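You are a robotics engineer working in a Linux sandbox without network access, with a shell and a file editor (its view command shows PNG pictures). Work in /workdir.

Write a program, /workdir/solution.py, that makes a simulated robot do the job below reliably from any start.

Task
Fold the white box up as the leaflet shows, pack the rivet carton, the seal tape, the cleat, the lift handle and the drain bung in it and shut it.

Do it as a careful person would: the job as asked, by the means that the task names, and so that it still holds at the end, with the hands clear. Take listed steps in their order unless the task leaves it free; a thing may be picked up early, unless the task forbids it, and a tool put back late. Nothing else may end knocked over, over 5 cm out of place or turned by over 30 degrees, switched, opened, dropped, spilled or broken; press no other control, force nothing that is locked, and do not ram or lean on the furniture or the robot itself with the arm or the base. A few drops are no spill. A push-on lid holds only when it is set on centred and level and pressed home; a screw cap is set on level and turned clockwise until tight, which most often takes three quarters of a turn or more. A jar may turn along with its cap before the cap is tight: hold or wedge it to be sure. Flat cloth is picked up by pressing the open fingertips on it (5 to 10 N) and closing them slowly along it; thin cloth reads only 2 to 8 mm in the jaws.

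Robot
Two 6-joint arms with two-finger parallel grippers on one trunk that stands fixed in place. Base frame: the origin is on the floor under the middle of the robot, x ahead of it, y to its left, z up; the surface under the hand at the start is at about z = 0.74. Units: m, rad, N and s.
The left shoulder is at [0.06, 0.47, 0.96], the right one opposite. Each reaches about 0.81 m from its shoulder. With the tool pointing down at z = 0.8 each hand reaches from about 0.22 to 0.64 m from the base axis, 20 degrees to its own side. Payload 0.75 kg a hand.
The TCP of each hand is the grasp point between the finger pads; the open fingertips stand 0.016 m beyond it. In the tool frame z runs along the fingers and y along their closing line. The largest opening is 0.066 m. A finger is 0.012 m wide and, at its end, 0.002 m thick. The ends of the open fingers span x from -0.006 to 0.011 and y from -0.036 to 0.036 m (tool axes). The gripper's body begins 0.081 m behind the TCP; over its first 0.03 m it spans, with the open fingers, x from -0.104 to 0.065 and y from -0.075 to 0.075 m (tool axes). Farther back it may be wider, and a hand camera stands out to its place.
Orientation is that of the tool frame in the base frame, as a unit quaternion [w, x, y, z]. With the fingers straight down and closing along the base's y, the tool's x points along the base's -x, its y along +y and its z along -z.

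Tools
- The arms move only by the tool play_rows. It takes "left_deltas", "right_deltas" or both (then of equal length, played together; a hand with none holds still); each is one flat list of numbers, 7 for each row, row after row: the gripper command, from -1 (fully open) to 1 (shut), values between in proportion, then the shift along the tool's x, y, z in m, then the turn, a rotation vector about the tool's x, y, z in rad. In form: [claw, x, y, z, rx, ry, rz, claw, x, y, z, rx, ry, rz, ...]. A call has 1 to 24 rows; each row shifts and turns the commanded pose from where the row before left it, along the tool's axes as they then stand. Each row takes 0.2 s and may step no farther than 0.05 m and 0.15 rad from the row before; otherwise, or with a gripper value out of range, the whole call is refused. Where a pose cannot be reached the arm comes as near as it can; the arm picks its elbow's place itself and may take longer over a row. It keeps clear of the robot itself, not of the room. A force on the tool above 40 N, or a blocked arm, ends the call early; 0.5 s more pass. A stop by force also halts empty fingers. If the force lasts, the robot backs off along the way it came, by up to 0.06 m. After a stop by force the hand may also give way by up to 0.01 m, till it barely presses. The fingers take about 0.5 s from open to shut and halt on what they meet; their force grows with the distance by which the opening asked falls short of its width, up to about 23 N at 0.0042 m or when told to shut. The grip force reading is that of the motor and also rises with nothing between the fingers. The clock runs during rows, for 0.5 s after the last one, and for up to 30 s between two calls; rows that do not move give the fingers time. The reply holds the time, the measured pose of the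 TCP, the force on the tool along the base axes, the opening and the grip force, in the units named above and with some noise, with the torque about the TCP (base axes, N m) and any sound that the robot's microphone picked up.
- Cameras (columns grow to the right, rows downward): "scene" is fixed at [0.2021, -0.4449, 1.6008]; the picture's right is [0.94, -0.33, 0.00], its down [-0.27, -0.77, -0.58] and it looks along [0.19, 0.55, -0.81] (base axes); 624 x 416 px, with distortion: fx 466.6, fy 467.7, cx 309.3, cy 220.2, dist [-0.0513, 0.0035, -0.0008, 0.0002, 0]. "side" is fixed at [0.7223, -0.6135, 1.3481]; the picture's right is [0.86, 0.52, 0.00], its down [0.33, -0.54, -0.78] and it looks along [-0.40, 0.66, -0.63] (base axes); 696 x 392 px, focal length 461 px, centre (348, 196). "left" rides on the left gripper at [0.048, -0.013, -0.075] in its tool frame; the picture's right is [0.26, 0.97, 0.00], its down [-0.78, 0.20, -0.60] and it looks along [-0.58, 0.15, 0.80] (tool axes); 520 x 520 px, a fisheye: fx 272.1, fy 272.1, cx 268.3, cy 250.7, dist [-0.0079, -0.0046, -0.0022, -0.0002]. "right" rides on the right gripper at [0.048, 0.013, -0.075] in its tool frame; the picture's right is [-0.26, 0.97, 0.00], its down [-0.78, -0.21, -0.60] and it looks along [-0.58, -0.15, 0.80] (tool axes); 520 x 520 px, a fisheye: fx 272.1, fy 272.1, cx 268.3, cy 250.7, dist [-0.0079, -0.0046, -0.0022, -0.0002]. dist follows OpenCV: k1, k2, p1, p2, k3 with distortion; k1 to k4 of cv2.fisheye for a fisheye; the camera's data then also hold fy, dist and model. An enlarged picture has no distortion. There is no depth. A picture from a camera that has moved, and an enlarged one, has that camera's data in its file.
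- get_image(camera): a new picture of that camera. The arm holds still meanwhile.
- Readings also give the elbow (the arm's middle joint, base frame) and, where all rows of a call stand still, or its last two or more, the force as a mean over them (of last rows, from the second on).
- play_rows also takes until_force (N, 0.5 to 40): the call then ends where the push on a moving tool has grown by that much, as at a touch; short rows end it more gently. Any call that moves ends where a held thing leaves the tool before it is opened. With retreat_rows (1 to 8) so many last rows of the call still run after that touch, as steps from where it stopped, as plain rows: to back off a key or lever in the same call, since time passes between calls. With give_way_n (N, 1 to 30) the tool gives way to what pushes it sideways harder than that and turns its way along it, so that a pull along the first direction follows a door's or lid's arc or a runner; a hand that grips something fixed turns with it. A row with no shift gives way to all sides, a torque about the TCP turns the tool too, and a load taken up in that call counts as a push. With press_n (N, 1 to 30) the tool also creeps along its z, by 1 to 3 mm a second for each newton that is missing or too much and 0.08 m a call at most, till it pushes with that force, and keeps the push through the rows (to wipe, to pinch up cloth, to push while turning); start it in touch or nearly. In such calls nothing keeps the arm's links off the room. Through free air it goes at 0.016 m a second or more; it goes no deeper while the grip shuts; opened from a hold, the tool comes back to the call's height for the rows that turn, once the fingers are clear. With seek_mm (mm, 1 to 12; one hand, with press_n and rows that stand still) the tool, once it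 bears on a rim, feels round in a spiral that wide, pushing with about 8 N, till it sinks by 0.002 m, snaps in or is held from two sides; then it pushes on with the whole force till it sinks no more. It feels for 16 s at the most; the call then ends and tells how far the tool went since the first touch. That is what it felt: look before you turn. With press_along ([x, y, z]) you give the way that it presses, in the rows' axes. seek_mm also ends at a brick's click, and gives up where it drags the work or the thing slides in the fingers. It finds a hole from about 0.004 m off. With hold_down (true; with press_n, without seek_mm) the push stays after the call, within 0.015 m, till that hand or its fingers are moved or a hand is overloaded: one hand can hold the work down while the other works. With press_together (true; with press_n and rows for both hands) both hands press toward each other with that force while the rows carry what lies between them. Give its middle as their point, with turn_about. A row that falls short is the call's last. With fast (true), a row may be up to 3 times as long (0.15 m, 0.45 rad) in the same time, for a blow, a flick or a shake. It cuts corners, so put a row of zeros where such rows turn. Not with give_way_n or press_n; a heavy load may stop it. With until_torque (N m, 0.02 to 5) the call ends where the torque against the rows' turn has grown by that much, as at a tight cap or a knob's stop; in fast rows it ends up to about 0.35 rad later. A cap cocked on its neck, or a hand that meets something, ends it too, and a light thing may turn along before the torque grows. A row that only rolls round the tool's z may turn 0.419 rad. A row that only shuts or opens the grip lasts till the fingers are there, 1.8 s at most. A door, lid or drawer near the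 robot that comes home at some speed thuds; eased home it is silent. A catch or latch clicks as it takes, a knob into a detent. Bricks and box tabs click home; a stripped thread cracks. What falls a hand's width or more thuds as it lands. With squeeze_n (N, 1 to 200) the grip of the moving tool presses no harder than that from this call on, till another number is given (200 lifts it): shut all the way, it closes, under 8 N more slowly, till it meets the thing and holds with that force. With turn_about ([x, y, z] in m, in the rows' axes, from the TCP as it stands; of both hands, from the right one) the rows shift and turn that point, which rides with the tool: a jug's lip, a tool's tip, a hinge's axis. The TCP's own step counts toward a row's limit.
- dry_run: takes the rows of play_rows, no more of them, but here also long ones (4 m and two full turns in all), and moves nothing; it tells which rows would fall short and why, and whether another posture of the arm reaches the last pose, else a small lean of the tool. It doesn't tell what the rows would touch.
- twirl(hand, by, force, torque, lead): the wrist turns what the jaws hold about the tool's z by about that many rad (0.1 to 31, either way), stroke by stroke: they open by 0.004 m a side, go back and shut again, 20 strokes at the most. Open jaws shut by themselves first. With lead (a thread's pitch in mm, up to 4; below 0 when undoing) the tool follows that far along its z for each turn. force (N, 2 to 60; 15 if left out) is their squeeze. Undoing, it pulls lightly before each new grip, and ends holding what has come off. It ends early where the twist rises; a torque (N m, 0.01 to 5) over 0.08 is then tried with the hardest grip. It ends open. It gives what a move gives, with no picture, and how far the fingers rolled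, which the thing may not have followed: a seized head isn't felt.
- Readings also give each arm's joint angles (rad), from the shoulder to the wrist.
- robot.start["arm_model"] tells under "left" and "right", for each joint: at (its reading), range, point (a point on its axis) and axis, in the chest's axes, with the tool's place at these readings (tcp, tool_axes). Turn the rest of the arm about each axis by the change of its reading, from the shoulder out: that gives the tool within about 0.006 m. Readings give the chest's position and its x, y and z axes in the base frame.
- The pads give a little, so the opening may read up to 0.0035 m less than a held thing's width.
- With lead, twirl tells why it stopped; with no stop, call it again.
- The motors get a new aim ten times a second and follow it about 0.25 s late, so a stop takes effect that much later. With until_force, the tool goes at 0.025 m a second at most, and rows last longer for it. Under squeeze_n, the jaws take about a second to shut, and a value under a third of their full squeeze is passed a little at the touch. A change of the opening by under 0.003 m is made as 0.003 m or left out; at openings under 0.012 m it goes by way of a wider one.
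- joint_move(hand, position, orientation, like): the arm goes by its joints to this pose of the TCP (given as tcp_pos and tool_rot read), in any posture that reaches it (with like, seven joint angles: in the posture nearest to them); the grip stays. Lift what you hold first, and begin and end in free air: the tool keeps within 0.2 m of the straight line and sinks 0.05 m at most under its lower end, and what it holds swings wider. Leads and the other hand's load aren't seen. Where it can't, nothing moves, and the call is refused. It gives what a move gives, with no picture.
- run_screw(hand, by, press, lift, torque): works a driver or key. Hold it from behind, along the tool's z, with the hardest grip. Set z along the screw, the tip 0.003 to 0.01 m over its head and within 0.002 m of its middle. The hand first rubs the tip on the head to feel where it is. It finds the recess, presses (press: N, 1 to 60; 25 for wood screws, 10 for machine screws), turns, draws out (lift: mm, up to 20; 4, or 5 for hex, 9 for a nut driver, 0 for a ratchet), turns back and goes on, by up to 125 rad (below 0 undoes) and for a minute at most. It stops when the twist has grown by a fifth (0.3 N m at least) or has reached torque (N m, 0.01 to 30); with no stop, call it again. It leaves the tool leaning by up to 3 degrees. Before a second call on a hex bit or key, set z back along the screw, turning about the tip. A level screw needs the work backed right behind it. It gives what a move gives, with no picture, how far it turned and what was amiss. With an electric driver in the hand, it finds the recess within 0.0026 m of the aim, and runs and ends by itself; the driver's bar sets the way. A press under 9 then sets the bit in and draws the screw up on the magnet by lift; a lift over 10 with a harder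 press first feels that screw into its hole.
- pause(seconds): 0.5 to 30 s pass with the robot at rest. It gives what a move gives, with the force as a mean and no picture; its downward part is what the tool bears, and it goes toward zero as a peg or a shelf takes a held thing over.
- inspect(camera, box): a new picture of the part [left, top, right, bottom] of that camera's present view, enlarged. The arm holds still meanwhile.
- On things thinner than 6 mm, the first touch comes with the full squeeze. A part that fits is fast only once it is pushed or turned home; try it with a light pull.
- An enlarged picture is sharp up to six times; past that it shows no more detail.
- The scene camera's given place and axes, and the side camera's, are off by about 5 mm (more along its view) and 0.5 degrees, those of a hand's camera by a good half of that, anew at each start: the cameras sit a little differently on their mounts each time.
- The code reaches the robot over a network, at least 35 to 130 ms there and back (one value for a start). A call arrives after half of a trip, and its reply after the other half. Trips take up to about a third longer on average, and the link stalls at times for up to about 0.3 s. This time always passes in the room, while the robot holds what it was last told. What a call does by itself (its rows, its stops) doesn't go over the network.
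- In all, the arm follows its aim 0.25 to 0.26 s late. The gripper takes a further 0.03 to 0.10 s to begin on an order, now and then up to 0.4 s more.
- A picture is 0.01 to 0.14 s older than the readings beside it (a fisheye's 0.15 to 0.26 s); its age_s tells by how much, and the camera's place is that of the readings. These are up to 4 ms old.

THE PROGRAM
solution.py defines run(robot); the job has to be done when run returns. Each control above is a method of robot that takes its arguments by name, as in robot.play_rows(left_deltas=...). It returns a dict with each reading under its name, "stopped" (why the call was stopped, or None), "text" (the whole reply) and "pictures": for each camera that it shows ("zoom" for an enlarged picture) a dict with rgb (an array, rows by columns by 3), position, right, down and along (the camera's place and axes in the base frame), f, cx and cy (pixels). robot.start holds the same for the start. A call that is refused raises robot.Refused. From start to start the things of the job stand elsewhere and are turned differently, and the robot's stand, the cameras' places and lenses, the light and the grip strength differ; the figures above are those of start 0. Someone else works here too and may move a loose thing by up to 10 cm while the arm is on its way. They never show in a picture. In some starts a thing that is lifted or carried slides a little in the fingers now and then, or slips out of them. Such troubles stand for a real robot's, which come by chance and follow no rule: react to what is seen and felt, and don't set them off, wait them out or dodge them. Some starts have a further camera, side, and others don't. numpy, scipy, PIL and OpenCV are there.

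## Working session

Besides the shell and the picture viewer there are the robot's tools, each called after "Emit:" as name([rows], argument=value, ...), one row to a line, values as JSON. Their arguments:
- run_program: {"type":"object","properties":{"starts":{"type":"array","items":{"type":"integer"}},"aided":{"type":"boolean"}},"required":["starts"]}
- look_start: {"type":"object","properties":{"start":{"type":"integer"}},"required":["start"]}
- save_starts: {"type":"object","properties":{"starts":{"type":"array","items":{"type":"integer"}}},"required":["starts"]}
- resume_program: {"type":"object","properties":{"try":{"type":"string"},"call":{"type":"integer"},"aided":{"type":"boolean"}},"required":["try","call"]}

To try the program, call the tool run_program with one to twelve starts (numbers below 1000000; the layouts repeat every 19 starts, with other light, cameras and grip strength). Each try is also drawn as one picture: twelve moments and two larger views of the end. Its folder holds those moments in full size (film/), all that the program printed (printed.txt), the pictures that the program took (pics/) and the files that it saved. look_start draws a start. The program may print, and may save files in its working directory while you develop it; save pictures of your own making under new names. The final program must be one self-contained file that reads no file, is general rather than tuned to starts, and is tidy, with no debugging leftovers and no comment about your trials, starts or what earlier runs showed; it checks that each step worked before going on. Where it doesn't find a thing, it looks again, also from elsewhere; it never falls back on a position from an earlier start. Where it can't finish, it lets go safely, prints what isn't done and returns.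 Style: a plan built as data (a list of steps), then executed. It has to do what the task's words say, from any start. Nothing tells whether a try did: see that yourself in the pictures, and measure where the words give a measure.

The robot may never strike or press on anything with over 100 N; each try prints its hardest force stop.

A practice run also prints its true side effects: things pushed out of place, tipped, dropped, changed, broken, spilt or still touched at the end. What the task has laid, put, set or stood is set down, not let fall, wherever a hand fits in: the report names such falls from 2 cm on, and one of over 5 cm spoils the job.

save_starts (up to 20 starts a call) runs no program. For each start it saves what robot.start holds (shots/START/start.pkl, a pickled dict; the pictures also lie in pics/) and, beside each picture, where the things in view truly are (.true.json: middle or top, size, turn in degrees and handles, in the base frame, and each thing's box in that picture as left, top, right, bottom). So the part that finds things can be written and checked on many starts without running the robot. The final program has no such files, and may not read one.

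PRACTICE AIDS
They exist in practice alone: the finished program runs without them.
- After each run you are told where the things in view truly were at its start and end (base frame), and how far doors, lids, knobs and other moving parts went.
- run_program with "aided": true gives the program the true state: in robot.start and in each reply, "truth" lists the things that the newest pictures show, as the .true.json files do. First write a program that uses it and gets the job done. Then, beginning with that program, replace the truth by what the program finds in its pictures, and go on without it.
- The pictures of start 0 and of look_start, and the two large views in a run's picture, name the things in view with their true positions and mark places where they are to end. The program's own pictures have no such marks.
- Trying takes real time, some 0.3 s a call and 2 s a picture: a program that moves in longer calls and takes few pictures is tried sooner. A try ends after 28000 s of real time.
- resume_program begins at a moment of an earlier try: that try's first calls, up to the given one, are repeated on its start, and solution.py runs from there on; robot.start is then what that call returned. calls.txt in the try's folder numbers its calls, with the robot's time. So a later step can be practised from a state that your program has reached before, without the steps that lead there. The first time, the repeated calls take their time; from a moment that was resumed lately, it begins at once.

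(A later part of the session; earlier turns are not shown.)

View /workdir/pics/a.png

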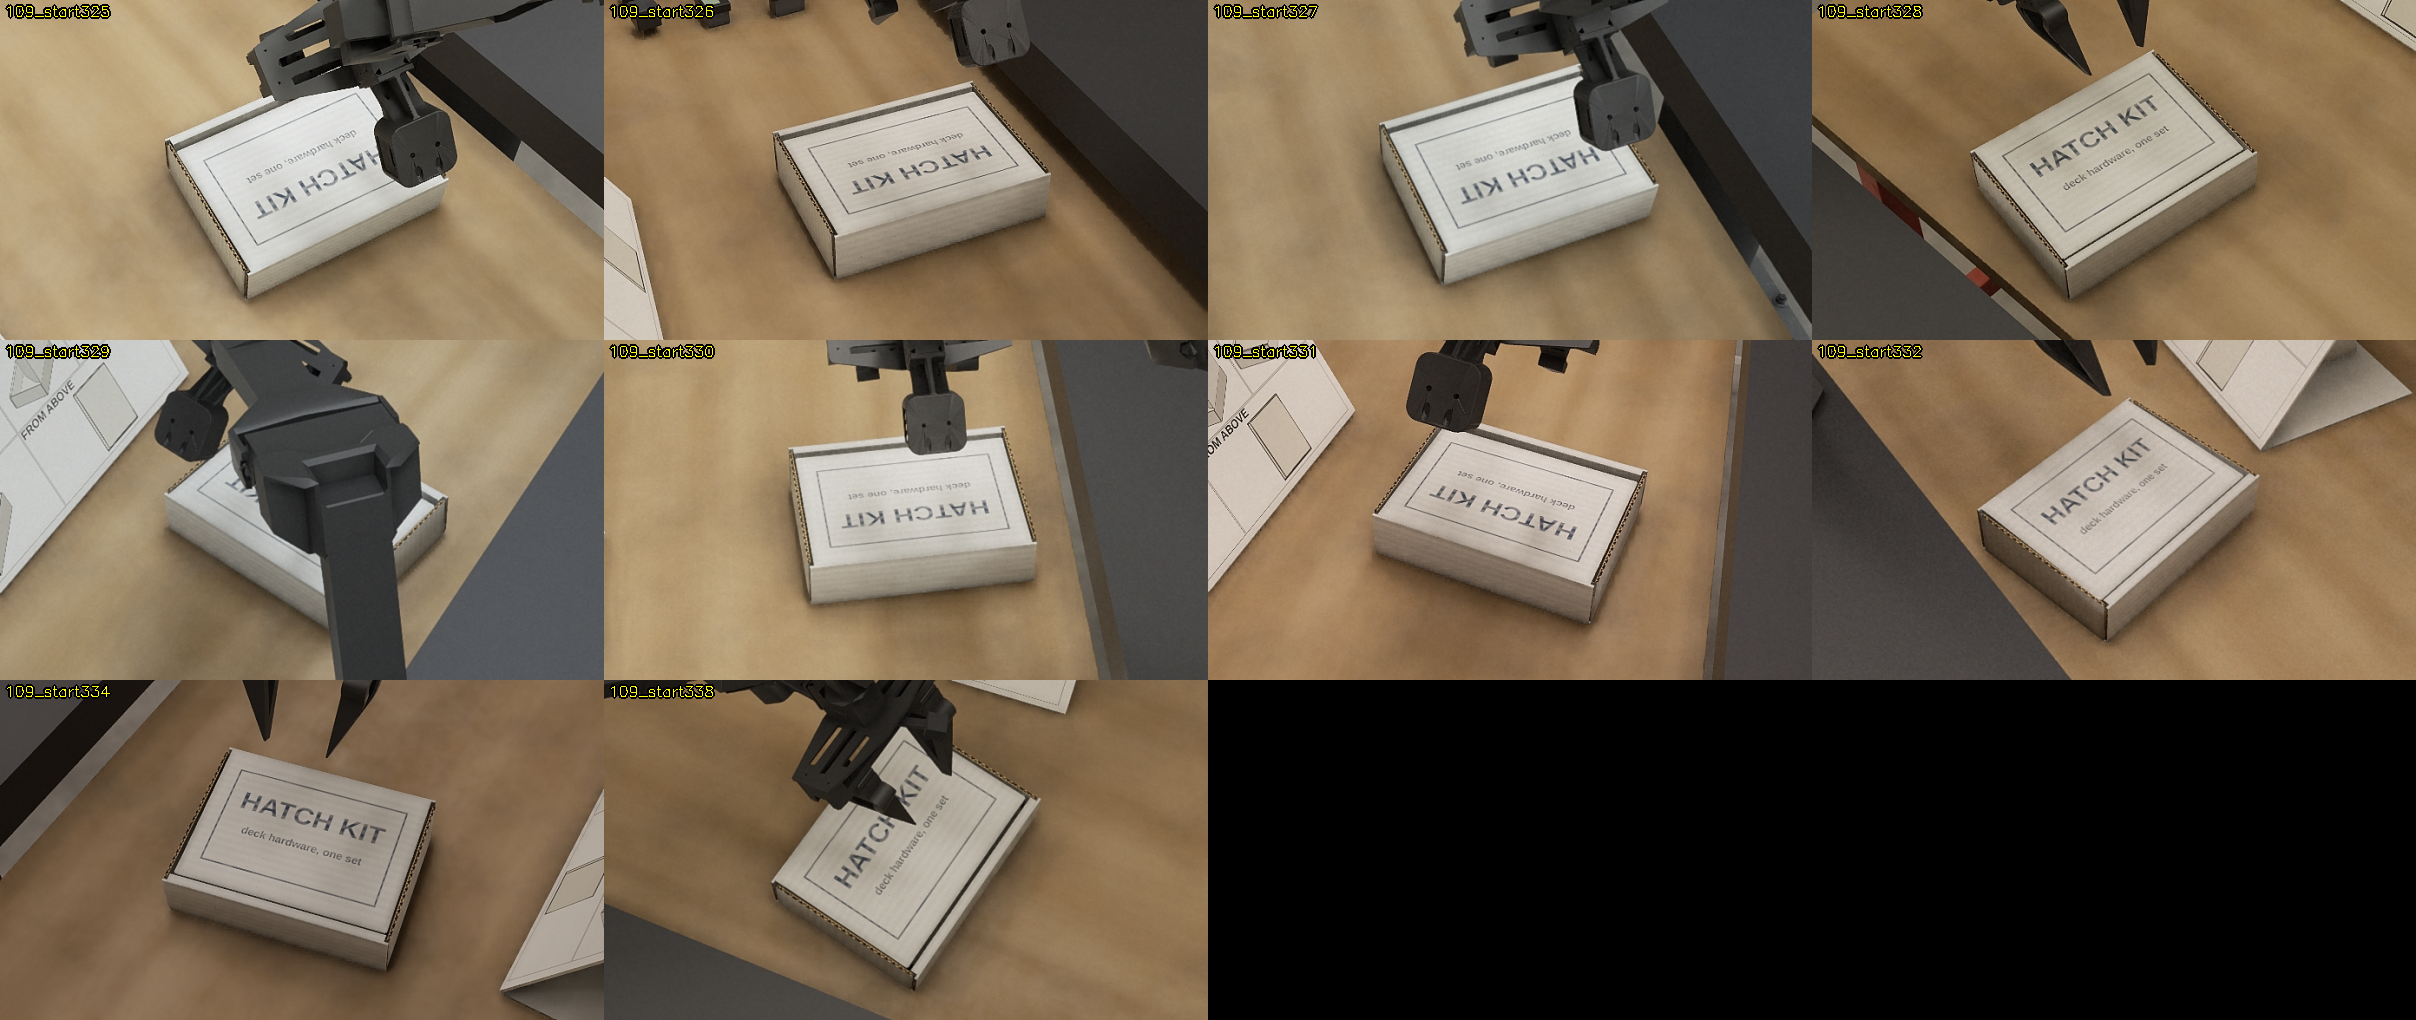

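```bash
cd /workdir; cmp solution.py /tmp/solution_109.py && echo same; wc solution.py; grep -n -i -E "truth|aided|debug|imwrite|open\(|pickle|trial|earlier run|start [0-9]|TODO|XXX|hack|np\.save|np\.load" solution.py; echo ---; grep -n "print(" solution.py; echo ---; awk 'length>120' solution.py | wc -l; grep -n -E "^(class|def) |^# " solution.py | head -150
```

```text
same
  2186  13954 108913 solution.py
1040:        todo = self.stations({h: p if isinstance(p, list) else [p] for h, p in paths.items()}, speed)
1041:        todo += todo[-1:] * rest
1044:            angles = np.array([q[h]] + [self.joints_for(h, station[h]) for station in todo])
1047:        self.guard(todo)
1049:        while todo:
1050:            rows, done = {h + "_deltas": [] for h in paths}, min(len(todo), 24)
1051:            for station, h in itertools.product(todo[:done], paths):
1064:            self.goal.update(todo[done - 1])
1065:            todo = todo[done:]
---
2183:            print(f"Could not {what}: {trouble}.")
2184:            print("Not done:", "; ".join(entry[0] for entry in PLAN[k:]))
2186:        print("Done:", what + (f" (attempt {job.attempt + 1})" if job.attempt else ""))
---
43
23:def first(pair):
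27:def unit(v):
32:def rotm(v):
36:def rotv(m):
40:def rx(a):
45:def ry(a):
50:def rz(a):
55:def pose(p, r):
61:def inv(t):
65:def read_pose(reply, hand):
75:def shoulder(hand):
79:def chain(hand, q):
95:def fk(hand, q):
99:def jacobian(hand, q):
104:def ik(hand, t):
118:class Camera:
151:def sample(img, px, border=0.0):
158:def find_steps(img, u, n, reach, hidden=None):
174:# ---------------------------------------------------------------- the box and how it is seen
179:def box_panels():
214:def cut_edges(step=0.004):
230:def carried_by():
242:def in_polygon(p, poly):
250:class Box:
314:class View(Camera):
396:def nudged(t, x):
400:def difference(a, b):
404:def refine(box, views, reaches, place, creases, slack):
443:def seek_place(box, views, shift, turn, pick=slice(None)):
456:def seek_crease(box, views, name, low, high):
466:def splayed(box, views, name):
472:def seek_lid(box, views):
492:def table_grid(centre, half, cell, z):
498:def find_blank(views, centre, half, yaws, cell=0.005):
525:def sight_blank(view, box):
536:def finger_outline():
546:def find_mount(views, nominal):
577:class Calibration:
632:def locate(box, views, shift, loose):
650:# ---------------------------------------------------------------- room for the arms
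654:def along_edges(corners, pairs, step):
659:def frustum(a, b):
673:def body(hand, q, gap):
682:def apart(a, b):
686:def off_deck(balls):
691:def off_pedestal(hand, balls):
697:def joint_room(q):
702:def box_balls(box, step=0.03):
711:class Ground:
757:def rooms(ground, arms):
767:def tray_room(box, tool, gap, balls):
778:def off_block(balls, t, middle, half):
783:# ---------------------------------------------------------------- the things to pack and how they are seen
787:def ramp(x, zero, one):
791:def colours(view):
810:def clear_of_hand(view):
821:class Overhead:
837:class Thing:
924:# Parts and grip after a fall. The cleat is then taken by one leg, as a fingertip would jam between the two.
929:# ---------------------------------------------------------------- moving the soft arms
936:def sag(hand, q):
945:def aim(z, y=None, x=None):
952:class Goal:
966:class Trouble(Exception):
970:def require(condition, otherwise):
975:class Rig:
1180:# ---------------------------------------------------------------- the hands' moves, in the box's own axes
1185:def lean(degrees, heading):
1191:def level(heading):
1195:def polar(radius, degrees):
1199:def at(box, place, z, camera, gap, push=(0, 0, 0), finger=None):
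1208:def resting(goal, force):
1214:def pin(box, u, v, tilt, heading, force=10, gap=50, camera=180):
1219:def ear_pinch(box, s, u=105.2, v=-130.5, gap=36, force=5):
1224:def ear_roll(box, s, angles, force=5):
1230:def side_wedge(box, s, angle, clear=0, inward=0, upward=0):
1236:def side_push(box, s, angle, clear=0):
1245:def swung(box, name, goal, degrees):
1252:def wall_lift(box, angle, out=0, higher=0):
1258:def wall_roll(box, angle, slack):
1267:def grip(box, name, u, v, heading, camera, gap=0, above=0):
1274:def ear_name(s, end):
1278:def ear_turn(box, s, end, angles):
1283:def front_pins(box):
1288:def side_hands(box, s):
1293:def wall_pinch(box, tilt, aside, gap):
1299:def pitched(box, degrees):
1306:def wall_grip(box, aside=28, gap=0):
1311:def wing_turn(box, s, angles):
1316:def flap_turn(box, poses):
1322:def lid_lift(box, angle, clear=0):
1328:def lid_push(box, angle, reach, force=0):
1335:def from_front(box, v, z):
1340:def flap_push(box, lid, flap, clear=0):
1346:def wing_pinch(box, s, steps, out=0):
1357:def side_grip(box, s, tilt=0):
1361:def floor_pin(box):
1365:def roll_path(box):
1377:def ridge_press(box, u, tilt, force):
1381:def backed(goal, distance, gap=None):
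1386:def grasp(thing, t, turn, tilt, skew=0, short=0):
1396:def slots(box, thing, turn):
1402:def in_tray(box, t, margin=0.0):
1406:def lid_raise(box):
1415:def look_down(hand, p, tilt):
1421:def bearing(hand, p):
1426:def pad(box, hand, u, v, tilt, skew):
1432:def slot_reach(box, hand, thing):
1436:# ---------------------------------------------------------------- planning how a thing gets into the box
1437:class Packer:
1503:# ---------------------------------------------------------------- the job
1506:# Where the hands look from: place, lean, its heading, the camera's side. First round the blank, then over the table.
1517:class Job:
2139:# Each step: what it is, how it is done and with what, and the creases that it may have moved if it fails.
2159:def carry_out(job, step, args, creases):
2176:def run(robot):
```

```bash
cd /workdir; sed -n 1,40p solution.py; echo ...; tail -90 solution.py
```

```text
"""Fold a flat mailer box up, pack five things in it and shut it, with two arms.

The job is the list PLAN near the end. A model of the box (its place and the angle of every crease) is fitted to the
pictures before and after each step; the hands' paths are worked out from that model and checked against it.
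"""
import contextlib
import functools
import itertools
import re

import numpy as np
import cv2
from scipy.spatial.transform import Rotation as Rot
from scipy.optimize import least_squares
from scipy.spatial.distance import cdist
from scipy import ndimage

HANDS = ("left", "right")
SIDE = {"left": 1.0, "right": -1.0}
OTHER = {"left": "right", "right": "left"}


def first(pair):
    return pair[0]


def unit(v):
    v = np.asarray(v, float)
    return v / np.linalg.norm(v)


def rotm(v):
    return cv2.Rodrigues(np.asarray(v, float))[0]


def rotv(m):
    return Rot.from_matrix(m).as_rotvec()


def rx(a):
...
        self.box = box.copy({"back": 50, "lid": 38})
        rig.move(speed=0.08, left=lid_raise(box))
        rig.move(speed=0.04, left=[lid_push(box, *step) for step in np.linspace((max(box["lid"], 30), 60), (60, 90), 4)])
        require(lid_angle() > 53, "the wings did not go in")
        rig.move(right=[from_front(box, -105, z) for z in (50, 115)])
        lid = lid_angle()
        rig.move(right=flap_push(box, lid, box["flap"], 10))
        rig.settle("right", 0.002, tries=2)
        rig.move(speed=0.04, right=[flap_push(box, lid, a) for a in (box["flap"], 82, 98)])
        rig.move(speed=0.03, left=lid_push(box, 70, 90, 1), right=from_front(box, -63, 69))
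        for place in ((-61, 60), (-55, 64), (-50, 65), (-45, 66)):  # a flap that lands on the wall is pushed off inwards
            rig.move(speed=0.02, left=lid_push(box, 78, 90, 1), right=from_front(box, *place))
            if lid_angle() > 76:
                break
        require(lid_angle() > 76, "the flap does not clear the wall")
        rig.move(speed=0.03, left=lid_push(box, 84, 90, 5), right=from_front(box, -74, 62))
        require(lid_angle() > 80, "the flap did not go in")
        rig.move(right=[from_front(box, -110, 75), from_front(box, -150, 120).but(gap=0.06)])
        rig.move(speed=0.04, rest=10, left=lid_push(box, 90, 90, 16))
        self.box = box.copy({"back": 88, "lid": 92, "flap": 88})
        self.lift("left", by=0.14)
        rig.wait(3)

    # ------------------------------------------------------------ when a step has failed
    def stand_back(self):
        """Set down what is held, let go and take the hands away."""
        rig = self.rig
        for h in HANDS:
            with contextlib.suppress(Trouble):
                if h in self.taken_at:
                    back = self.taken_at.pop(h).but(gap=0)
                    above = rig.goal[h].but(UP * max(back.p[2] + CARRY - rig.goal[h].p[2], 0))
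                    rig.move(squeeze=7, **{h: [above] + rig.detour(h, above, back.but(UP * CARRY)) + [back]})
            with contextlib.suppress(Trouble):
                if np.linalg.norm(rig.goal[h].p - PARK[h].p) > 0.01:
                    self.let_go(h, min(rig.gap(h) + 0.016, OPEN), 0.06)
        if self.box:
            self.box = pitched(self.box, 0)
            self.park()


FRONT, LID = list(ROLLED), ["back", "lid", "flap"]
# Each step: what it is, how it is done and with what, and the creases that it may have moved if it fails.
PLAN = [
    ("find the blank and the things", Job.survey, (), []),
    *[(f"fold the {SIDES[s]} side up", Job.fold_side, (s,), [SIDES[s], ear_name(s, -1), ear_name(s, 1)]) for s in (1, -1)],
    *[(f"fold the {ear_name(*ear)} in", Job.fold_ear, ear, [ear_name(*ear)]) for ear in ((-1, 1), (1, 1), (1, -1), (-1, -1))],
    ("raise the front wall", Job.raise_front, (), ["front"]),
    ("roll the inner wall over", Job.roll_front, (), FRONT),
    ("press the tabs home", Job.lock_front, (), FRONT),
    ("lift the lid off the table", Job.stand_lid, (), ["back"]),
    *[(f"{verb} the {SIDES[s]} wing", step, (s,), ["back", SIDES[s] + " wing"])
      for s in (1, -1) for verb, step in (("fold", Job.fold_wing), ("crease", Job.crease_wing))],
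    ("fold the flap", Job.fold_flap, (), LID),
    ("bring the tray near the things", Job.ready_tray, (), []),
    *[(f"pack the {entry[0]}", Job.pack, entry[:1], []) for entry in THINGS],
    ("shut the lid", Job.shut_box, (), LID),
    ("take the hands away", Job.park, (), []),
]
ATTEMPTS = 5


def carry_out(job, step, args, creases):
    """Do a step; after trouble stand back, see how the box lies and try again. Gives the last trouble, if it never worked."""
    trouble = None
    for attempt in range(ATTEMPTS):
        job.attempt = attempt
        try:
            if attempt:
                job.stand_back()
                if job.box:
                    job.find_box(creases)
            step(job, *args)
            return None
        except (Trouble, job.rig.robot.Refused, ValueError) as error:
            trouble = error
    return trouble


def run(robot):
    job = Job(robot)
    for k, (what, *how) in enumerate(PLAN):
        trouble = carry_out(job, *how)
        if trouble:
            with contextlib.suppress(Trouble, robot.Refused):
                job.stand_back()
            print(f"Could not {what}: {trouble}.")
            print("Not done:", "; ".join(entry[0] for entry in PLAN[k:]))
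            return
        print("Done:", what + (f" (attempt {job.attempt + 1})" if job.attempt else ""))
```

Emit:
run_program(starts=[323,333,335,336,337,339,340,341,343,357], aided=false)

```text
start 323: the program ran to its end; ended at 915 s after 501 calls; force stops 0; side effects: none; picture: runs/110_start323/film.png
truly, at the start (base frame, m): white box middle [0.323, 0.141, 0.741], turned -16.0 degrees; rivet carton middle [0.587, -0.137, 0.75], turned -1.0 degrees; white box inside top [0.323, 0.143, 0.743], turned -16.0 degrees; seal tape middle [0.674, -0.138, 0.749], turned 147.0 degrees; cleat middle [0.443, -0.148, 0.749], turned -155.0 degrees; lift handle middle [0.492, -0.263, 0.75], turned 152.0 degrees; drain bung middle [0.324, -0.156, 0.75], turned 24.0 degrees; lamp rocker middle [0.37, -0.33, 0.759], turned -87.0 degrees; voltmeter middle [0.455, -0.345, 0.754], turned -86.0 degrees; cube relay middle [0.53, -0.355, 0.758], turned -85.0 degrees; lamp rocker middle [0.37, -0.386, 0.759], turned -94.0 degrees; power outlet barrel middle [0.455, -0.42, 0.76], turned -90.0 degrees; white box front wall middle [0.295, 0.044, 0.741], turned to -0.0 degrees (shut 90.0, open 0.0); cube relay middle [0.53, -0.421, 0.758], turned -93.0 degrees; lamp rocker middle [0.37, -0.442, 0.759], turned -88.0 degrees; white box wall top middle [0.287, 0.017, 0.741], turned to -0.0 degrees (shut 90.0, open 0.0)
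truly, at the end (base frame, m): white box middle [0.357, 0.078, 0.741], turned -12.0 degrees; rivet carton middle [0.388, 0.075, 0.753], turned 78.0 degrees; white box inside top [0.357, 0.08, 0.743], turned -12.0 degrees; seal tape middle [0.325, 0.057, 0.752], turned 150.0 degrees; cleat middle [0.29, 0.089, 0.752], turned -103.0 degrees; lift handle middle [0.424, 0.058, 0.753], turned 78.0 degrees; drain bung middle [0.339, 0.112, 0.753], turned 78.0 degrees; lamp rocker middle [0.37, -0.386, 0.759], turned -94.0 degrees; lamp rocker middle [0.37, -0.442, 0.759], turned -88.0 degrees; lamp rocker middle [0.37, -0.33, 0.759], turned -87.0 degrees; horn rocker middle [0.37, -0.498, 0.759], turned -92.0 degrees; power outlet barrel middle [0.455, -0.42, 0.76], turned -90.0 degrees; voltmeter middle [0.455, -0.345, 0.754], turned -86.0 degrees; main switch grip middle [0.455, -0.488, 0.756], turned -96.0 degrees; cube relay middle [0.53, -0.421, 0.758], turned -93.0 degrees; cube relay middle [0.53, -0.355, 0.758], turned -85.0 degrees
truly, parts that move: white box front wall turns from 90 (shut) to 0 (open) degrees: -0 at the start, -1.9 to 91 on the way, 89.4 at the end; white box wall top turns from 90 (shut) to 0 (open) degrees: -0 at the start, -0.1 to 97.3 on the way, 89.7 at the end; white box left lid wing turns from 90 (shut) to 0 (open) degrees: 0 at the start, 0 to 165.2 on the way, 93.8 at the end; white box lid flap turns from 90 (shut) to 0 (open) degrees: 0 at the start, -11.6 to 112.6 on the way, 85.5 at the end; white box back wall turns from 90 (shut) to 0 (open) degrees: -0 at the start, -1 to 90.5 on the way, 87.5 at the end; white box lid turns from 90 (shut) to 0 (open) degrees: 0 at the start, -0.4 to 94.2 on the way, 94.2 at the end; white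 box left back ear turns from 90 (shut) to 0 (open) degrees: 0 at the start, -27.4 to 155 on the way, 86.2 at the end; white box right back ear turns from 90 (shut) to 0 (open) degrees: 0 at the start, -23.1 to 153.3 on the way, 90 at the end
Done: find the blank and the things
Done: fold the far side up
Done: fold the near side up
Done: fold the near back ear in
Done: fold the far back ear in
Done: fold the far front ear in
Done: fold the near front ear in
Done: raise the front wall
Done: roll the inner wall over
Done: press the tabs home
Done: lift the lid off the table
Done: fold the far wing
Done: crease the far wing
Done: fold the near wing
Done: crease the near wing
Done: fold the flap
Done: bring the tray near the things
Done: pack the rivet carton
Done: pack the seal tape
Done: pack the cleat
Done: pack the lift handle
Done: pack the drain bung
Done: shut the lid
Done: take the hands away

start 333: the program ran to its end; ended at 423 s after 247 calls; force stops 0; side effects: none; picture: runs/110_start333/film.png
truly, at the start (base frame, m): white box middle [0.361, 0.203, 0.741], turned 33.0 degrees; rivet carton middle [0.633, -0.126, 0.75], turned 114.0 degrees; white box inside top [0.36, 0.205, 0.743], turned 33.0 degrees; seal tape middle [0.407, -0.085, 0.749], turned -85.0 degrees; cleat middle [0.513, -0.008, 0.749], turned 67.0 degrees; lift handle middle [0.262, -0.1, 0.75], turned -104.0 degrees; drain bung middle [0.391, -0.158, 0.75], turned -30.0 degrees; white box left side middle [0.255, 0.135, 0.741], turned to 0.0 degrees (shut 90.0, open 0.0); white box front wall middle [0.416, 0.118, 0.741], turned to -0.0 degrees (shut 90.0, open 0.0); white box back wall middle [0.306, 0.288, 0.741], turned to -0.0 degrees (shut 90.0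, open 0.0); white box left front ear middle [0.31, 0.049, 0.741], turned to -0.0 degrees (shut 90.0, open 0.0); white box left back ear middle [0.2, 0.22, 0.741], turned to 0.0 degrees (shut 90.0, open 0.0); lamp rocker middle [0.37, -0.33, 0.759], turned -87.0 degrees; white box wall top middle [0.431, 0.095, 0.741], turned to -0.0 degrees (shut 90.0, open 0.0); white box inner wall middle [0.445, 0.071, 0.741], turned to -0.0 degrees (shut 90.0, open 0.0); white box right side middle [0.467, 0.271, 0.741], turned to 0.0 degrees (shut 90.0, open 0.0)
truly, at the end (base frame, m): white box middle [0.253, 0.181, 0.742], turned 38.0 degrees; rivet carton middle [0.633, -0.126, 0.75], turned 114.0 degrees; white box inside top [0.252, 0.182, 0.743], turned 38.0 degrees; seal tape middle [0.407, -0.085, 0.749], turned -85.0 degrees; cleat middle [0.513, -0.008, 0.749], turned 67.0 degrees; lift handle middle [0.262, -0.1, 0.75], turned -104.0 degrees; drain bung middle [0.391, -0.158, 0.75], turned -30.0 degrees; lamp rocker middle [0.37, -0.386, 0.759], turned -94.0 degrees; lamp rocker middle [0.37, -0.442, 0.759], turned -88.0 degrees; lamp rocker middle [0.37, -0.33, 0.759], turned -87.0 degrees; horn rocker middle [0.37, -0.498, 0.759], turned -92.0 degrees; white box right lid wing middle [0.219, 0.41, 0.742], turned to 0.0 degrees (shut 90.0, open 0.0); white box right back ear middle [0.289, 0.338, 0.742], turned to 0.1 degrees (shut 90.0, open 0.0); power outlet barrel middle [0.455, -0.42, 0.76], turned -90.0 degrees; voltmeter middle [0.455, -0.345, 0.754], turned -86.0 degrees; main switch grip middle [0.455, -0.488, 0.756], turned -96.0 degrees
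truly, parts that move: white box left side turns from 90 (shut) to 0 (open) degrees: 0 at the start, 0 to 0.4 on the way, 0.4 at the end; white box front wall turns from 90 (shut) to 0 (open) degrees: -0 at the start, -0.1 to -0 on the way, -0 at the end; white box back wall turns from 90 (shut) to 0 (open) degrees: -0 at the start, -0.2 to -0 on the way, -0.1 at the end; white box left front ear turns from 90 (shut) to 0 (open) degrees: -0 at the start, -0 to -0 on the way, 0 at the end; white box left back ear turns from 90 (shut) to 0 (open) degrees: 0 at the start, 0 to 0 on the way, 0 at the end; white box wall top turns from 90 (shut) to 0 (open) degrees: -0 at the start, -0.2 to -0 on the way, -0.2 at the end; white box inner wall turns from 90 (shut) to 0 (open) degrees: -0 at the start, -0 to 0.3 on the way, 0.2 at the end; white box right side turns from 90 (shut) to 0 (open) degrees: 0 at the start, -0.4 to 0.1 on the way, -0 at the end
Done: find the blank and the things
Could not fold the far side up: the side did not come off the table.
Not done: fold the far side up; fold the near side up; fold the near back ear in; fold the far back ear in; fold the far front ear in; fold the near front ear in; raise the front wall; roll the inner wall over; press the tabs home; lift the lid off the table; fold the far wing; crease the far wing; fold the near wing; crease the near wing; fold the flap; bring the tray near the things; pack the rivet carton; pack the seal tape; pack the cleat; pack the lift handle; pack the drain bung; shut the lid; take the hands away

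start 335: the program ran to its end; ended at 913 s after 521 calls; force stops 0; side effects: none; picture: runs/110_start335/film.png
truly, at the start (base frame, m): white box middle [0.414, 0.213, 0.741], turned 1.0 degrees; rivet carton middle [0.304, -0.219, 0.75], turned -29.0 degrees; white box inside top [0.414, 0.214, 0.743], turned 1.0 degrees; seal tape middle [0.539, -0.081, 0.749], turned -146.0 degrees; cleat middle [0.554, -0.271, 0.749], turned 38.0 degrees; lift handle middle [0.353, -0.049, 0.75], turned 119.0 degrees; drain bung middle [0.443, -0.11, 0.75], turned -19.0 degrees; lamp rocker middle [0.37, -0.33, 0.759], turned -87.0 degrees; white box left front ear middle [0.29, 0.108, 0.741], turned to -0.0 degrees (shut 90.0, open 0.0); white box left side middle [0.288, 0.21, 0.741], turned to 0.0 degrees (shut 90.0, open 0.0); white box front wall middle [0.416, 0.111, 0.741], turned to -0.0 degrees (shut 90.0, open 0.0); white box wall top middle [0.417, 0.083, 0.741], turned to -0.0 degrees (shut 90.0, open 0.0); white box inner wall middle [0.418, 0.056, 0.741], turned to -0.0 degrees (shut 90.0, open 0.0); voltmeter middle [0.455, -0.345, 0.754], turned -86.0 degrees; lamp rocker middle [0.37, -0.386, 0.759], turned -94.0 degrees; cube relay middle [0.53, -0.355, 0.758], turned -85.0 degrees
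truly, at the end (base frame, m): white box middle [0.347, 0.1, 0.741], turned -12.0 degrees; rivet carton middle [0.374, 0.094, 0.753], turned -101.0 degrees; white box inside top [0.348, 0.102, 0.743], turned -12.0 degrees; seal tape middle [0.325, 0.085, 0.752], turned -76.0 degrees; cleat middle [0.281, 0.115, 0.752], turned 76.0 degrees; lift handle middle [0.412, 0.086, 0.753], turned 77.0 degrees; drain bung middle [0.334, 0.137, 0.753], turned 78.0 degrees; lamp rocker middle [0.37, -0.386, 0.759], turned -94.0 degrees; lamp rocker middle [0.37, -0.442, 0.759], turned -88.0 degrees; lamp rocker middle [0.37, -0.33, 0.759], turned -87.0 degrees; horn rocker middle [0.37, -0.498, 0.759], turned -92.0 degrees; power outlet barrel middle [0.455, -0.42, 0.76], turned -90.0 degrees; voltmeter middle [0.455, -0.345, 0.754], turned -86.0 degrees; main switch grip middle [0.455, -0.488, 0.756], turned -96.0 degrees; white box left back ear middle [0.29, 0.188, 0.766], turned to 89.5 degrees (shut 90.0, open 0.0); cube relay middle [0.53, -0.421, 0.758], turned -93.0 degrees
truly, parts that move: white box left front ear turns from 90 (shut) to 0 (open) degrees: -0 at the start, -24.1 to 154.7 on the way, 89.6 at the end; white box left side turns from 90 (shut) to 0 (open) degrees: 0 at the start, 0 to 146.9 on the way, 89.1 at the end; white box front wall turns from 90 (shut) to 0 (open) degrees: -0 at the start, -0.9 to 90.7 on the way, 89.4 at the end; white box wall top turns from 90 (shut) to 0 (open) degrees: -0 at the start, -0.1 to 97.2 on the way, 88.9 at the end; white box inner wall turns from 90 (shut) to 0 (open) degrees: -0 at the start, -0 to 110.9 on the way, 90.3 at the end; white box left lid wing turns from 90 (shut) to 0 (open) degrees: 0 at the start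, 0 to 166.1 on the way, 94.2 at the end; white box left back ear turns from 90 (shut) to 0 (open) degrees: 0 at the start, -24.3 to 154.9 on the way, 89.5 at the end; white box back wall turns from 90 (shut) to 0 (open) degrees: -0 at the start, -1 to 90.5 on the way, 87.6 at the end
Done: find the blank and the things
Done: fold the far side up
Done: fold the near side up
Done: fold the near back ear in
Done: fold the far back ear in
Done: fold the far front ear in
Done: fold the near front ear in
Done: raise the front wall
Done: roll the inner wall over
Done: press the tabs home
Done: lift the lid off the table
Done: fold the far wing
Done: crease the far wing
Done: fold the near wing
Done: crease the near wing
Done: fold the flap
Done: bring the tray near the things
Done: pack the rivet carton
Done: pack the seal tape
Done: pack the cleat
Done: pack the lift handle
Done: pack the drain bung
Done: shut the lid
Done: take the hands away

start 336: the program ran to its end; ended at 957 s after 534 calls; force stops 0; side effects: none; picture: runs/110_start336/film.png
truly, at the start (base frame, m): white box middle [0.35, 0.149, 0.741], turned -11.0 degrees; rivet carton middle [0.335, -0.312, 0.75], turned -141.0 degrees; white box inside top [0.35, 0.15, 0.743], turned -11.0 degrees; seal tape middle [0.479, -0.23, 0.749], turned 99.0 degrees; cleat middle [0.541, -0.03, 0.749], turned -68.0 degrees; lift handle middle [0.427, -0.1, 0.75], turned 81.0 degrees; drain bung middle [0.326, -0.186, 0.75], turned -30.0 degrees; cube relay middle [0.48, -0.405, 0.758], turned -85.0 degrees; voltmeter middle [0.405, -0.395, 0.754], turned -86.0 degrees; lamp rocker middle [0.32, -0.38, 0.759], turned -87.0 degrees; cube relay middle [0.48, -0.471, 0.758], turned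 -93.0 degrees; power outlet barrel middle [0.405, -0.47, 0.76], turned -90.0 degrees; white box front wall middle [0.331, 0.049, 0.741], turned to -0.0 degrees (shut 90.0, open 0.0); lamp rocker middle [0.32, -0.436, 0.759], turned -94.0 degrees; white box wall top middle [0.326, 0.022, 0.741], turned to -0.0 degrees (shut 90.0, open 0.0); white box inner wall middle [0.321, -0.005, 0.741], turned to -0.0 degrees (shut 90.0, open 0.0)
truly, at the end (base frame, m): white box middle [0.327, 0.062, 0.741], turned 0.0 degrees; rivet carton middle [0.357, 0.063, 0.753], turned 90.0 degrees; white box inside top [0.327, 0.063, 0.743], turned 0.0 degrees; seal tape middle [0.311, 0.045, 0.752], turned -54.0 degrees; cleat middle [0.263, 0.06, 0.752], turned -89.0 degrees; lift handle middle [0.393, 0.063, 0.753], turned -89.0 degrees; drain bung middle [0.305, 0.097, 0.758], turned 89.0 degrees; lamp rocker middle [0.32, -0.38, 0.759], turned -87.0 degrees; lamp rocker middle [0.32, -0.436, 0.759], turned -94.0 degrees; lamp rocker middle [0.32, -0.492, 0.759], turned -88.0 degrees; voltmeter middle [0.405, -0.395, 0.754], turned -86.0 degrees; power outlet barrel middle [0.405, -0.47, 0.76], turned -90.0 degrees; horn rocker middle [0.32, -0.548, 0.759], turned -92.0 degrees; main switch grip middle [0.405, -0.538, 0.756], turned -96.0 degrees; cube relay middle [0.48, -0.405, 0.758], turned -85.0 degrees; cube relay middle [0.48, -0.471, 0.758], turned -93.0 degrees
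truly, parts that move: white box front wall turns from 90 (shut) to 0 (open) degrees: -0 at the start, -3.6 to 90.5 on the way, 89.4 at the end; white box wall top turns from 90 (shut) to 0 (open) degrees: -0 at the start, -0.1 to 97.2 on the way, 89.1 at the end; white box inner wall turns from 90 (shut) to 0 (open) degrees: -0 at the start, -0 to 110 on the way, 90.1 at the end; white box left lid wing turns from 90 (shut) to 0 (open) degrees: 0 at the start, 0 to 165.2 on the way, 93.8 at the end; white box back wall turns from 90 (shut) to 0 (open) degrees: -0 at the start, -1 to 90.5 on the way, 87.5 at the end; white box lid turns from 90 (shut) to 0 (open) degrees: 0 at the start, -7.5 to 94.2 on the way, 94.2 at the end; white box left back ear turns from 90 (shut) to 0 (open) degrees: 0 at the start, -29.8 to 154.1 on the way, 85.9 at the end; white box left side turns from 90 (shut) to 0 (open) degrees: 0 at the start, 0 to 149 on the way, 89.1 at the end
Done: find the blank and the things
Done: fold the far side up
Done: fold the near side up
Done: fold the near back ear in
Done: fold the far back ear in
Done: fold the far front ear in
Done: fold the near front ear in
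Done: raise the front wall
Done: roll the inner wall over
Done: press the tabs home
Done: lift the lid off the table
Done: fold the far wing
Done: crease the far wing
Done: fold the near wing
Done: crease the near wing
Done: fold the flap
Done: bring the tray near the things
Done: pack the rivet carton
Done: pack the seal tape
Done: pack the cleat
Done: pack the lift handle
Done: pack the drain bung
Done: shut the lid
Done: take the hands away

start 337: the program ran to its end; ended at 1032 s after 540 calls; force stops 0; side effects: none; picture: runs/110_start337/film.png
truly, at the start (base frame, m): white box middle [0.423, 0.274, 0.741], turned -19.0 degrees; rivet carton middle [0.64, 0.09, 0.75], turned 65.0 degrees; white box inside top [0.423, 0.276, 0.743], turned -19.0 degrees; seal tape middle [0.5, 0.009, 0.749], turned 42.0 degrees; cleat middle [0.401, -0.061, 0.749], turned -170.0 degrees; lift handle middle [0.431, -0.177, 0.75], turned 175.0 degrees; drain bung middle [0.539, -0.12, 0.75], turned -26.0 degrees; lamp rocker middle [0.42, -0.23, 0.759], turned -87.0 degrees; lamp rocker middle [0.42, -0.286, 0.759], turned -94.0 degrees; white box front wall middle [0.39, 0.178, 0.741], turned to -0.0 degrees (shut 90.0, open 0.0); white box wall top middle [0.382, 0.152, 0.741], turned to -0.0 degrees (shut 90.0, open 0.0); white box left front ear middle [0.271, 0.218, 0.741], turned to -0.0 degrees (shut 90.0, open 0.0); voltmeter middle [0.505, -0.245, 0.754], turned -86.0 degrees; white box inner wall middle [0.373, 0.126, 0.741], turned to -0.0 degrees (shut 90.0, open 0.0); white box left side middle [0.303, 0.315, 0.741], turned to 0.0 degrees (shut 90.0, open 0.0); lamp rocker middle [0.42, -0.342, 0.759], turned -88.0 degrees
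truly, at the end (base frame, m): white box middle [0.346, 0.099, 0.741], turned -12.0 degrees; rivet carton middle [0.375, 0.094, 0.753], turned 79.0 degrees; white box inside top [0.347, 0.1, 0.743], turned -12.0 degrees; seal tape middle [0.317, 0.078, 0.752], turned 154.0 degrees; cleat middle [0.283, 0.109, 0.752], turned -101.0 degrees; lift handle middle [0.412, 0.082, 0.753], turned 78.0 degrees; drain bung middle [0.333, 0.128, 0.753], turned 78.0 degrees; horn rocker middle [0.42, -0.398, 0.759], turned -92.0 degrees; lamp rocker middle [0.42, -0.342, 0.759], turned -88.0 degrees; lamp rocker middle [0.42, -0.286, 0.759], turned -94.0 degrees; lamp rocker middle [0.42, -0.23, 0.759], turned -87.0 degrees; main switch grip middle [0.505, -0.388, 0.756], turned -96.0 degrees; white box left back ear middle [0.289, 0.186, 0.766], turned to 89.4 degrees (shut 90.0, open 0.0); power outlet barrel middle [0.505, -0.32, 0.76], turned -90.0 degrees; white box back wall middle [0.362, 0.175, 0.766], turned to 87.5 degrees (shut 90.0, open 0.0); voltmeter middle [0.505, -0.245, 0.754], turned -86.0 degrees
truly, parts that move: white box front wall turns from 90 (shut) to 0 (open) degrees: -0 at the start, -2.1 to 90.6 on the way, 89.4 at the end; white box wall top turns from 90 (shut) to 0 (open) degrees: -0 at the start, -0 to 97.4 on the way, 88.2 at the end; white box left front ear turns from 90 (shut) to 0 (open) degrees: -0 at the start, -35.3 to 154.2 on the way, 89.6 at the end; white box inner wall turns from 90 (shut) to 0 (open) degrees: -0 at the start, -0 to 110 on the way, 90.9 at the end; white box left side turns from 90 (shut) to 0 (open) degrees: 0 at the start, 0 to 150.6 on the way, 89.5 at the end; white box left back ear turns from 90 (shut) to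 0 (open) degrees: 0 at the start, -35.7 to 153.7 on the way, 89.4 at the end; white box left lid wing turns from 90 (shut) to 0 (open) degrees: 0 at the start, 0 to 166.6 on the way, 94.7 at the end; white box back wall turns from 90 (shut) to 0 (open) degrees: -0 at the start, -1.6 to 90.5 on the way, 87.5 at the end
Done: find the blank and the things
Done: fold the far side up
Done: fold the near side up
Done: fold the near back ear in
Done: fold the far back ear in
Done: fold the far front ear in
Done: fold the near front ear in
Done: raise the front wall
Done: roll the inner wall over
Done: press the tabs home
Done: lift the lid off the table
Done: fold the far wing
Done: crease the far wing
Done: fold the near wing
Done: crease the near wing
Done: fold the flap
Done: bring the tray near the things
Done: pack the rivet carton
Done: pack the seal tape
Done: pack the cleat
Done: pack the lift handle
Done: pack the drain bung
Done: shut the lid
Done: take the hands away

start 339: the program ran to its end; ended at 1016 s after 554 calls; force stops 0; side effects: none; picture: runs/110_start339/film.png
truly, at the start (base frame, m): white box middle [0.38, 0.1, 0.741], turned -15.0 degrees; rivet carton middle [0.636, -0.178, 0.75], turned 83.0 degrees; white box inside top [0.38, 0.101, 0.743], turned -15.0 degrees; seal tape middle [0.312, -0.163, 0.749], turned -89.0 degrees; cleat middle [0.502, -0.126, 0.749], turned 120.0 degrees; lift handle middle [0.607, -0.09, 0.75], turned 157.0 degrees; drain bung middle [0.421, -0.116, 0.75], turned 7.0 degrees; lamp rocker middle [0.37, -0.33, 0.759], turned -87.0 degrees; voltmeter middle [0.455, -0.345, 0.754], turned -86.0 degrees; lamp rocker middle [0.37, -0.386, 0.759], turned -94.0 degrees; cube relay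 middle [0.53, -0.355, 0.758], turned -85.0 degrees; power outlet barrel middle [0.455, -0.42, 0.76], turned -90.0 degrees; lamp rocker middle [0.37, -0.442, 0.759], turned -88.0 degrees; cube relay middle [0.53, -0.421, 0.758], turned -93.0 degrees; white box left side middle [0.258, 0.132, 0.741], turned to 0.0 degrees (shut 90.0, open 0.0); white box inner wall middle [0.34, -0.051, 0.741], turned to -0.0 degrees (shut 90.0, open 0.0)
truly, at the end (base frame, m): white box middle [0.35, 0.069, 0.741], turned -11.0 degrees; rivet carton middle [0.378, 0.062, 0.753], turned 80.0 degrees; white box inside top [0.35, 0.07, 0.743], turned -11.0 degrees; seal tape middle [0.326, 0.046, 0.752], turned -36.0 degrees; cleat middle [0.289, 0.076, 0.752], turned 80.0 degrees; lift handle middle [0.415, 0.058, 0.753], turned -99.0 degrees; drain bung middle [0.337, 0.1, 0.753], turned 79.0 degrees; lamp rocker middle [0.37, -0.386, 0.759], turned -94.0 degrees; lamp rocker middle [0.37, -0.442, 0.759], turned -88.0 degrees; lamp rocker middle [0.37, -0.33, 0.759], turned -87.0 degrees; horn rocker middle [0.37, -0.498, 0.759], turned -92.0 degrees; power outlet barrel middle [0.455, -0.42, 0.76], turned -90.0 degrees; voltmeter middle [0.455, -0.345, 0.754], turned -86.0 degrees; main switch grip middle [0.455, -0.488, 0.756], turned -96.0 degrees; cube relay middle [0.53, -0.421, 0.758], turned -93.0 degrees; cube relay middle [0.53, -0.355, 0.758], turned -85.0 degrees
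truly, parts that move: white box left side turns from 90 (shut) to 0 (open) degrees: 0 at the start, 0 to 148.6 on the way, 89.8 at the end; white box inner wall turns from 90 (shut) to 0 (open) degrees: -0 at the start, -0 to 109.5 on the way, 88.7 at the end; white box left lid wing turns from 90 (shut) to 0 (open) degrees: 0 at the start, 0 to 166.1 on the way, 94.6 at the end; white box left back ear turns from 90 (shut) to 0 (open) degrees: 0 at the start, -28.6 to 154.9 on the way, 86.3 at the end; white box back wall turns from 90 (shut) to 0 (open) degrees: -0 at the start, -1 to 90.5 on the way, 87.5 at the end; white box lid turns from 90 (shut) to 0 (open) degrees: 0 at the start, -8.3 to 93.7 on the way, 93.7 at the end; white box right back ear turns from 90 (shut) to 0 (open) degrees: 0 at the start, -25 to 153.8 on the way, 89.4 at the end; white box right lid wing turns from 90 (shut) to 0 (open) degrees: 0 at the start, 0 to 166 on the way, 95 at the end
Done: find the blank and the things
Done: fold the far side up
Done: fold the near side up
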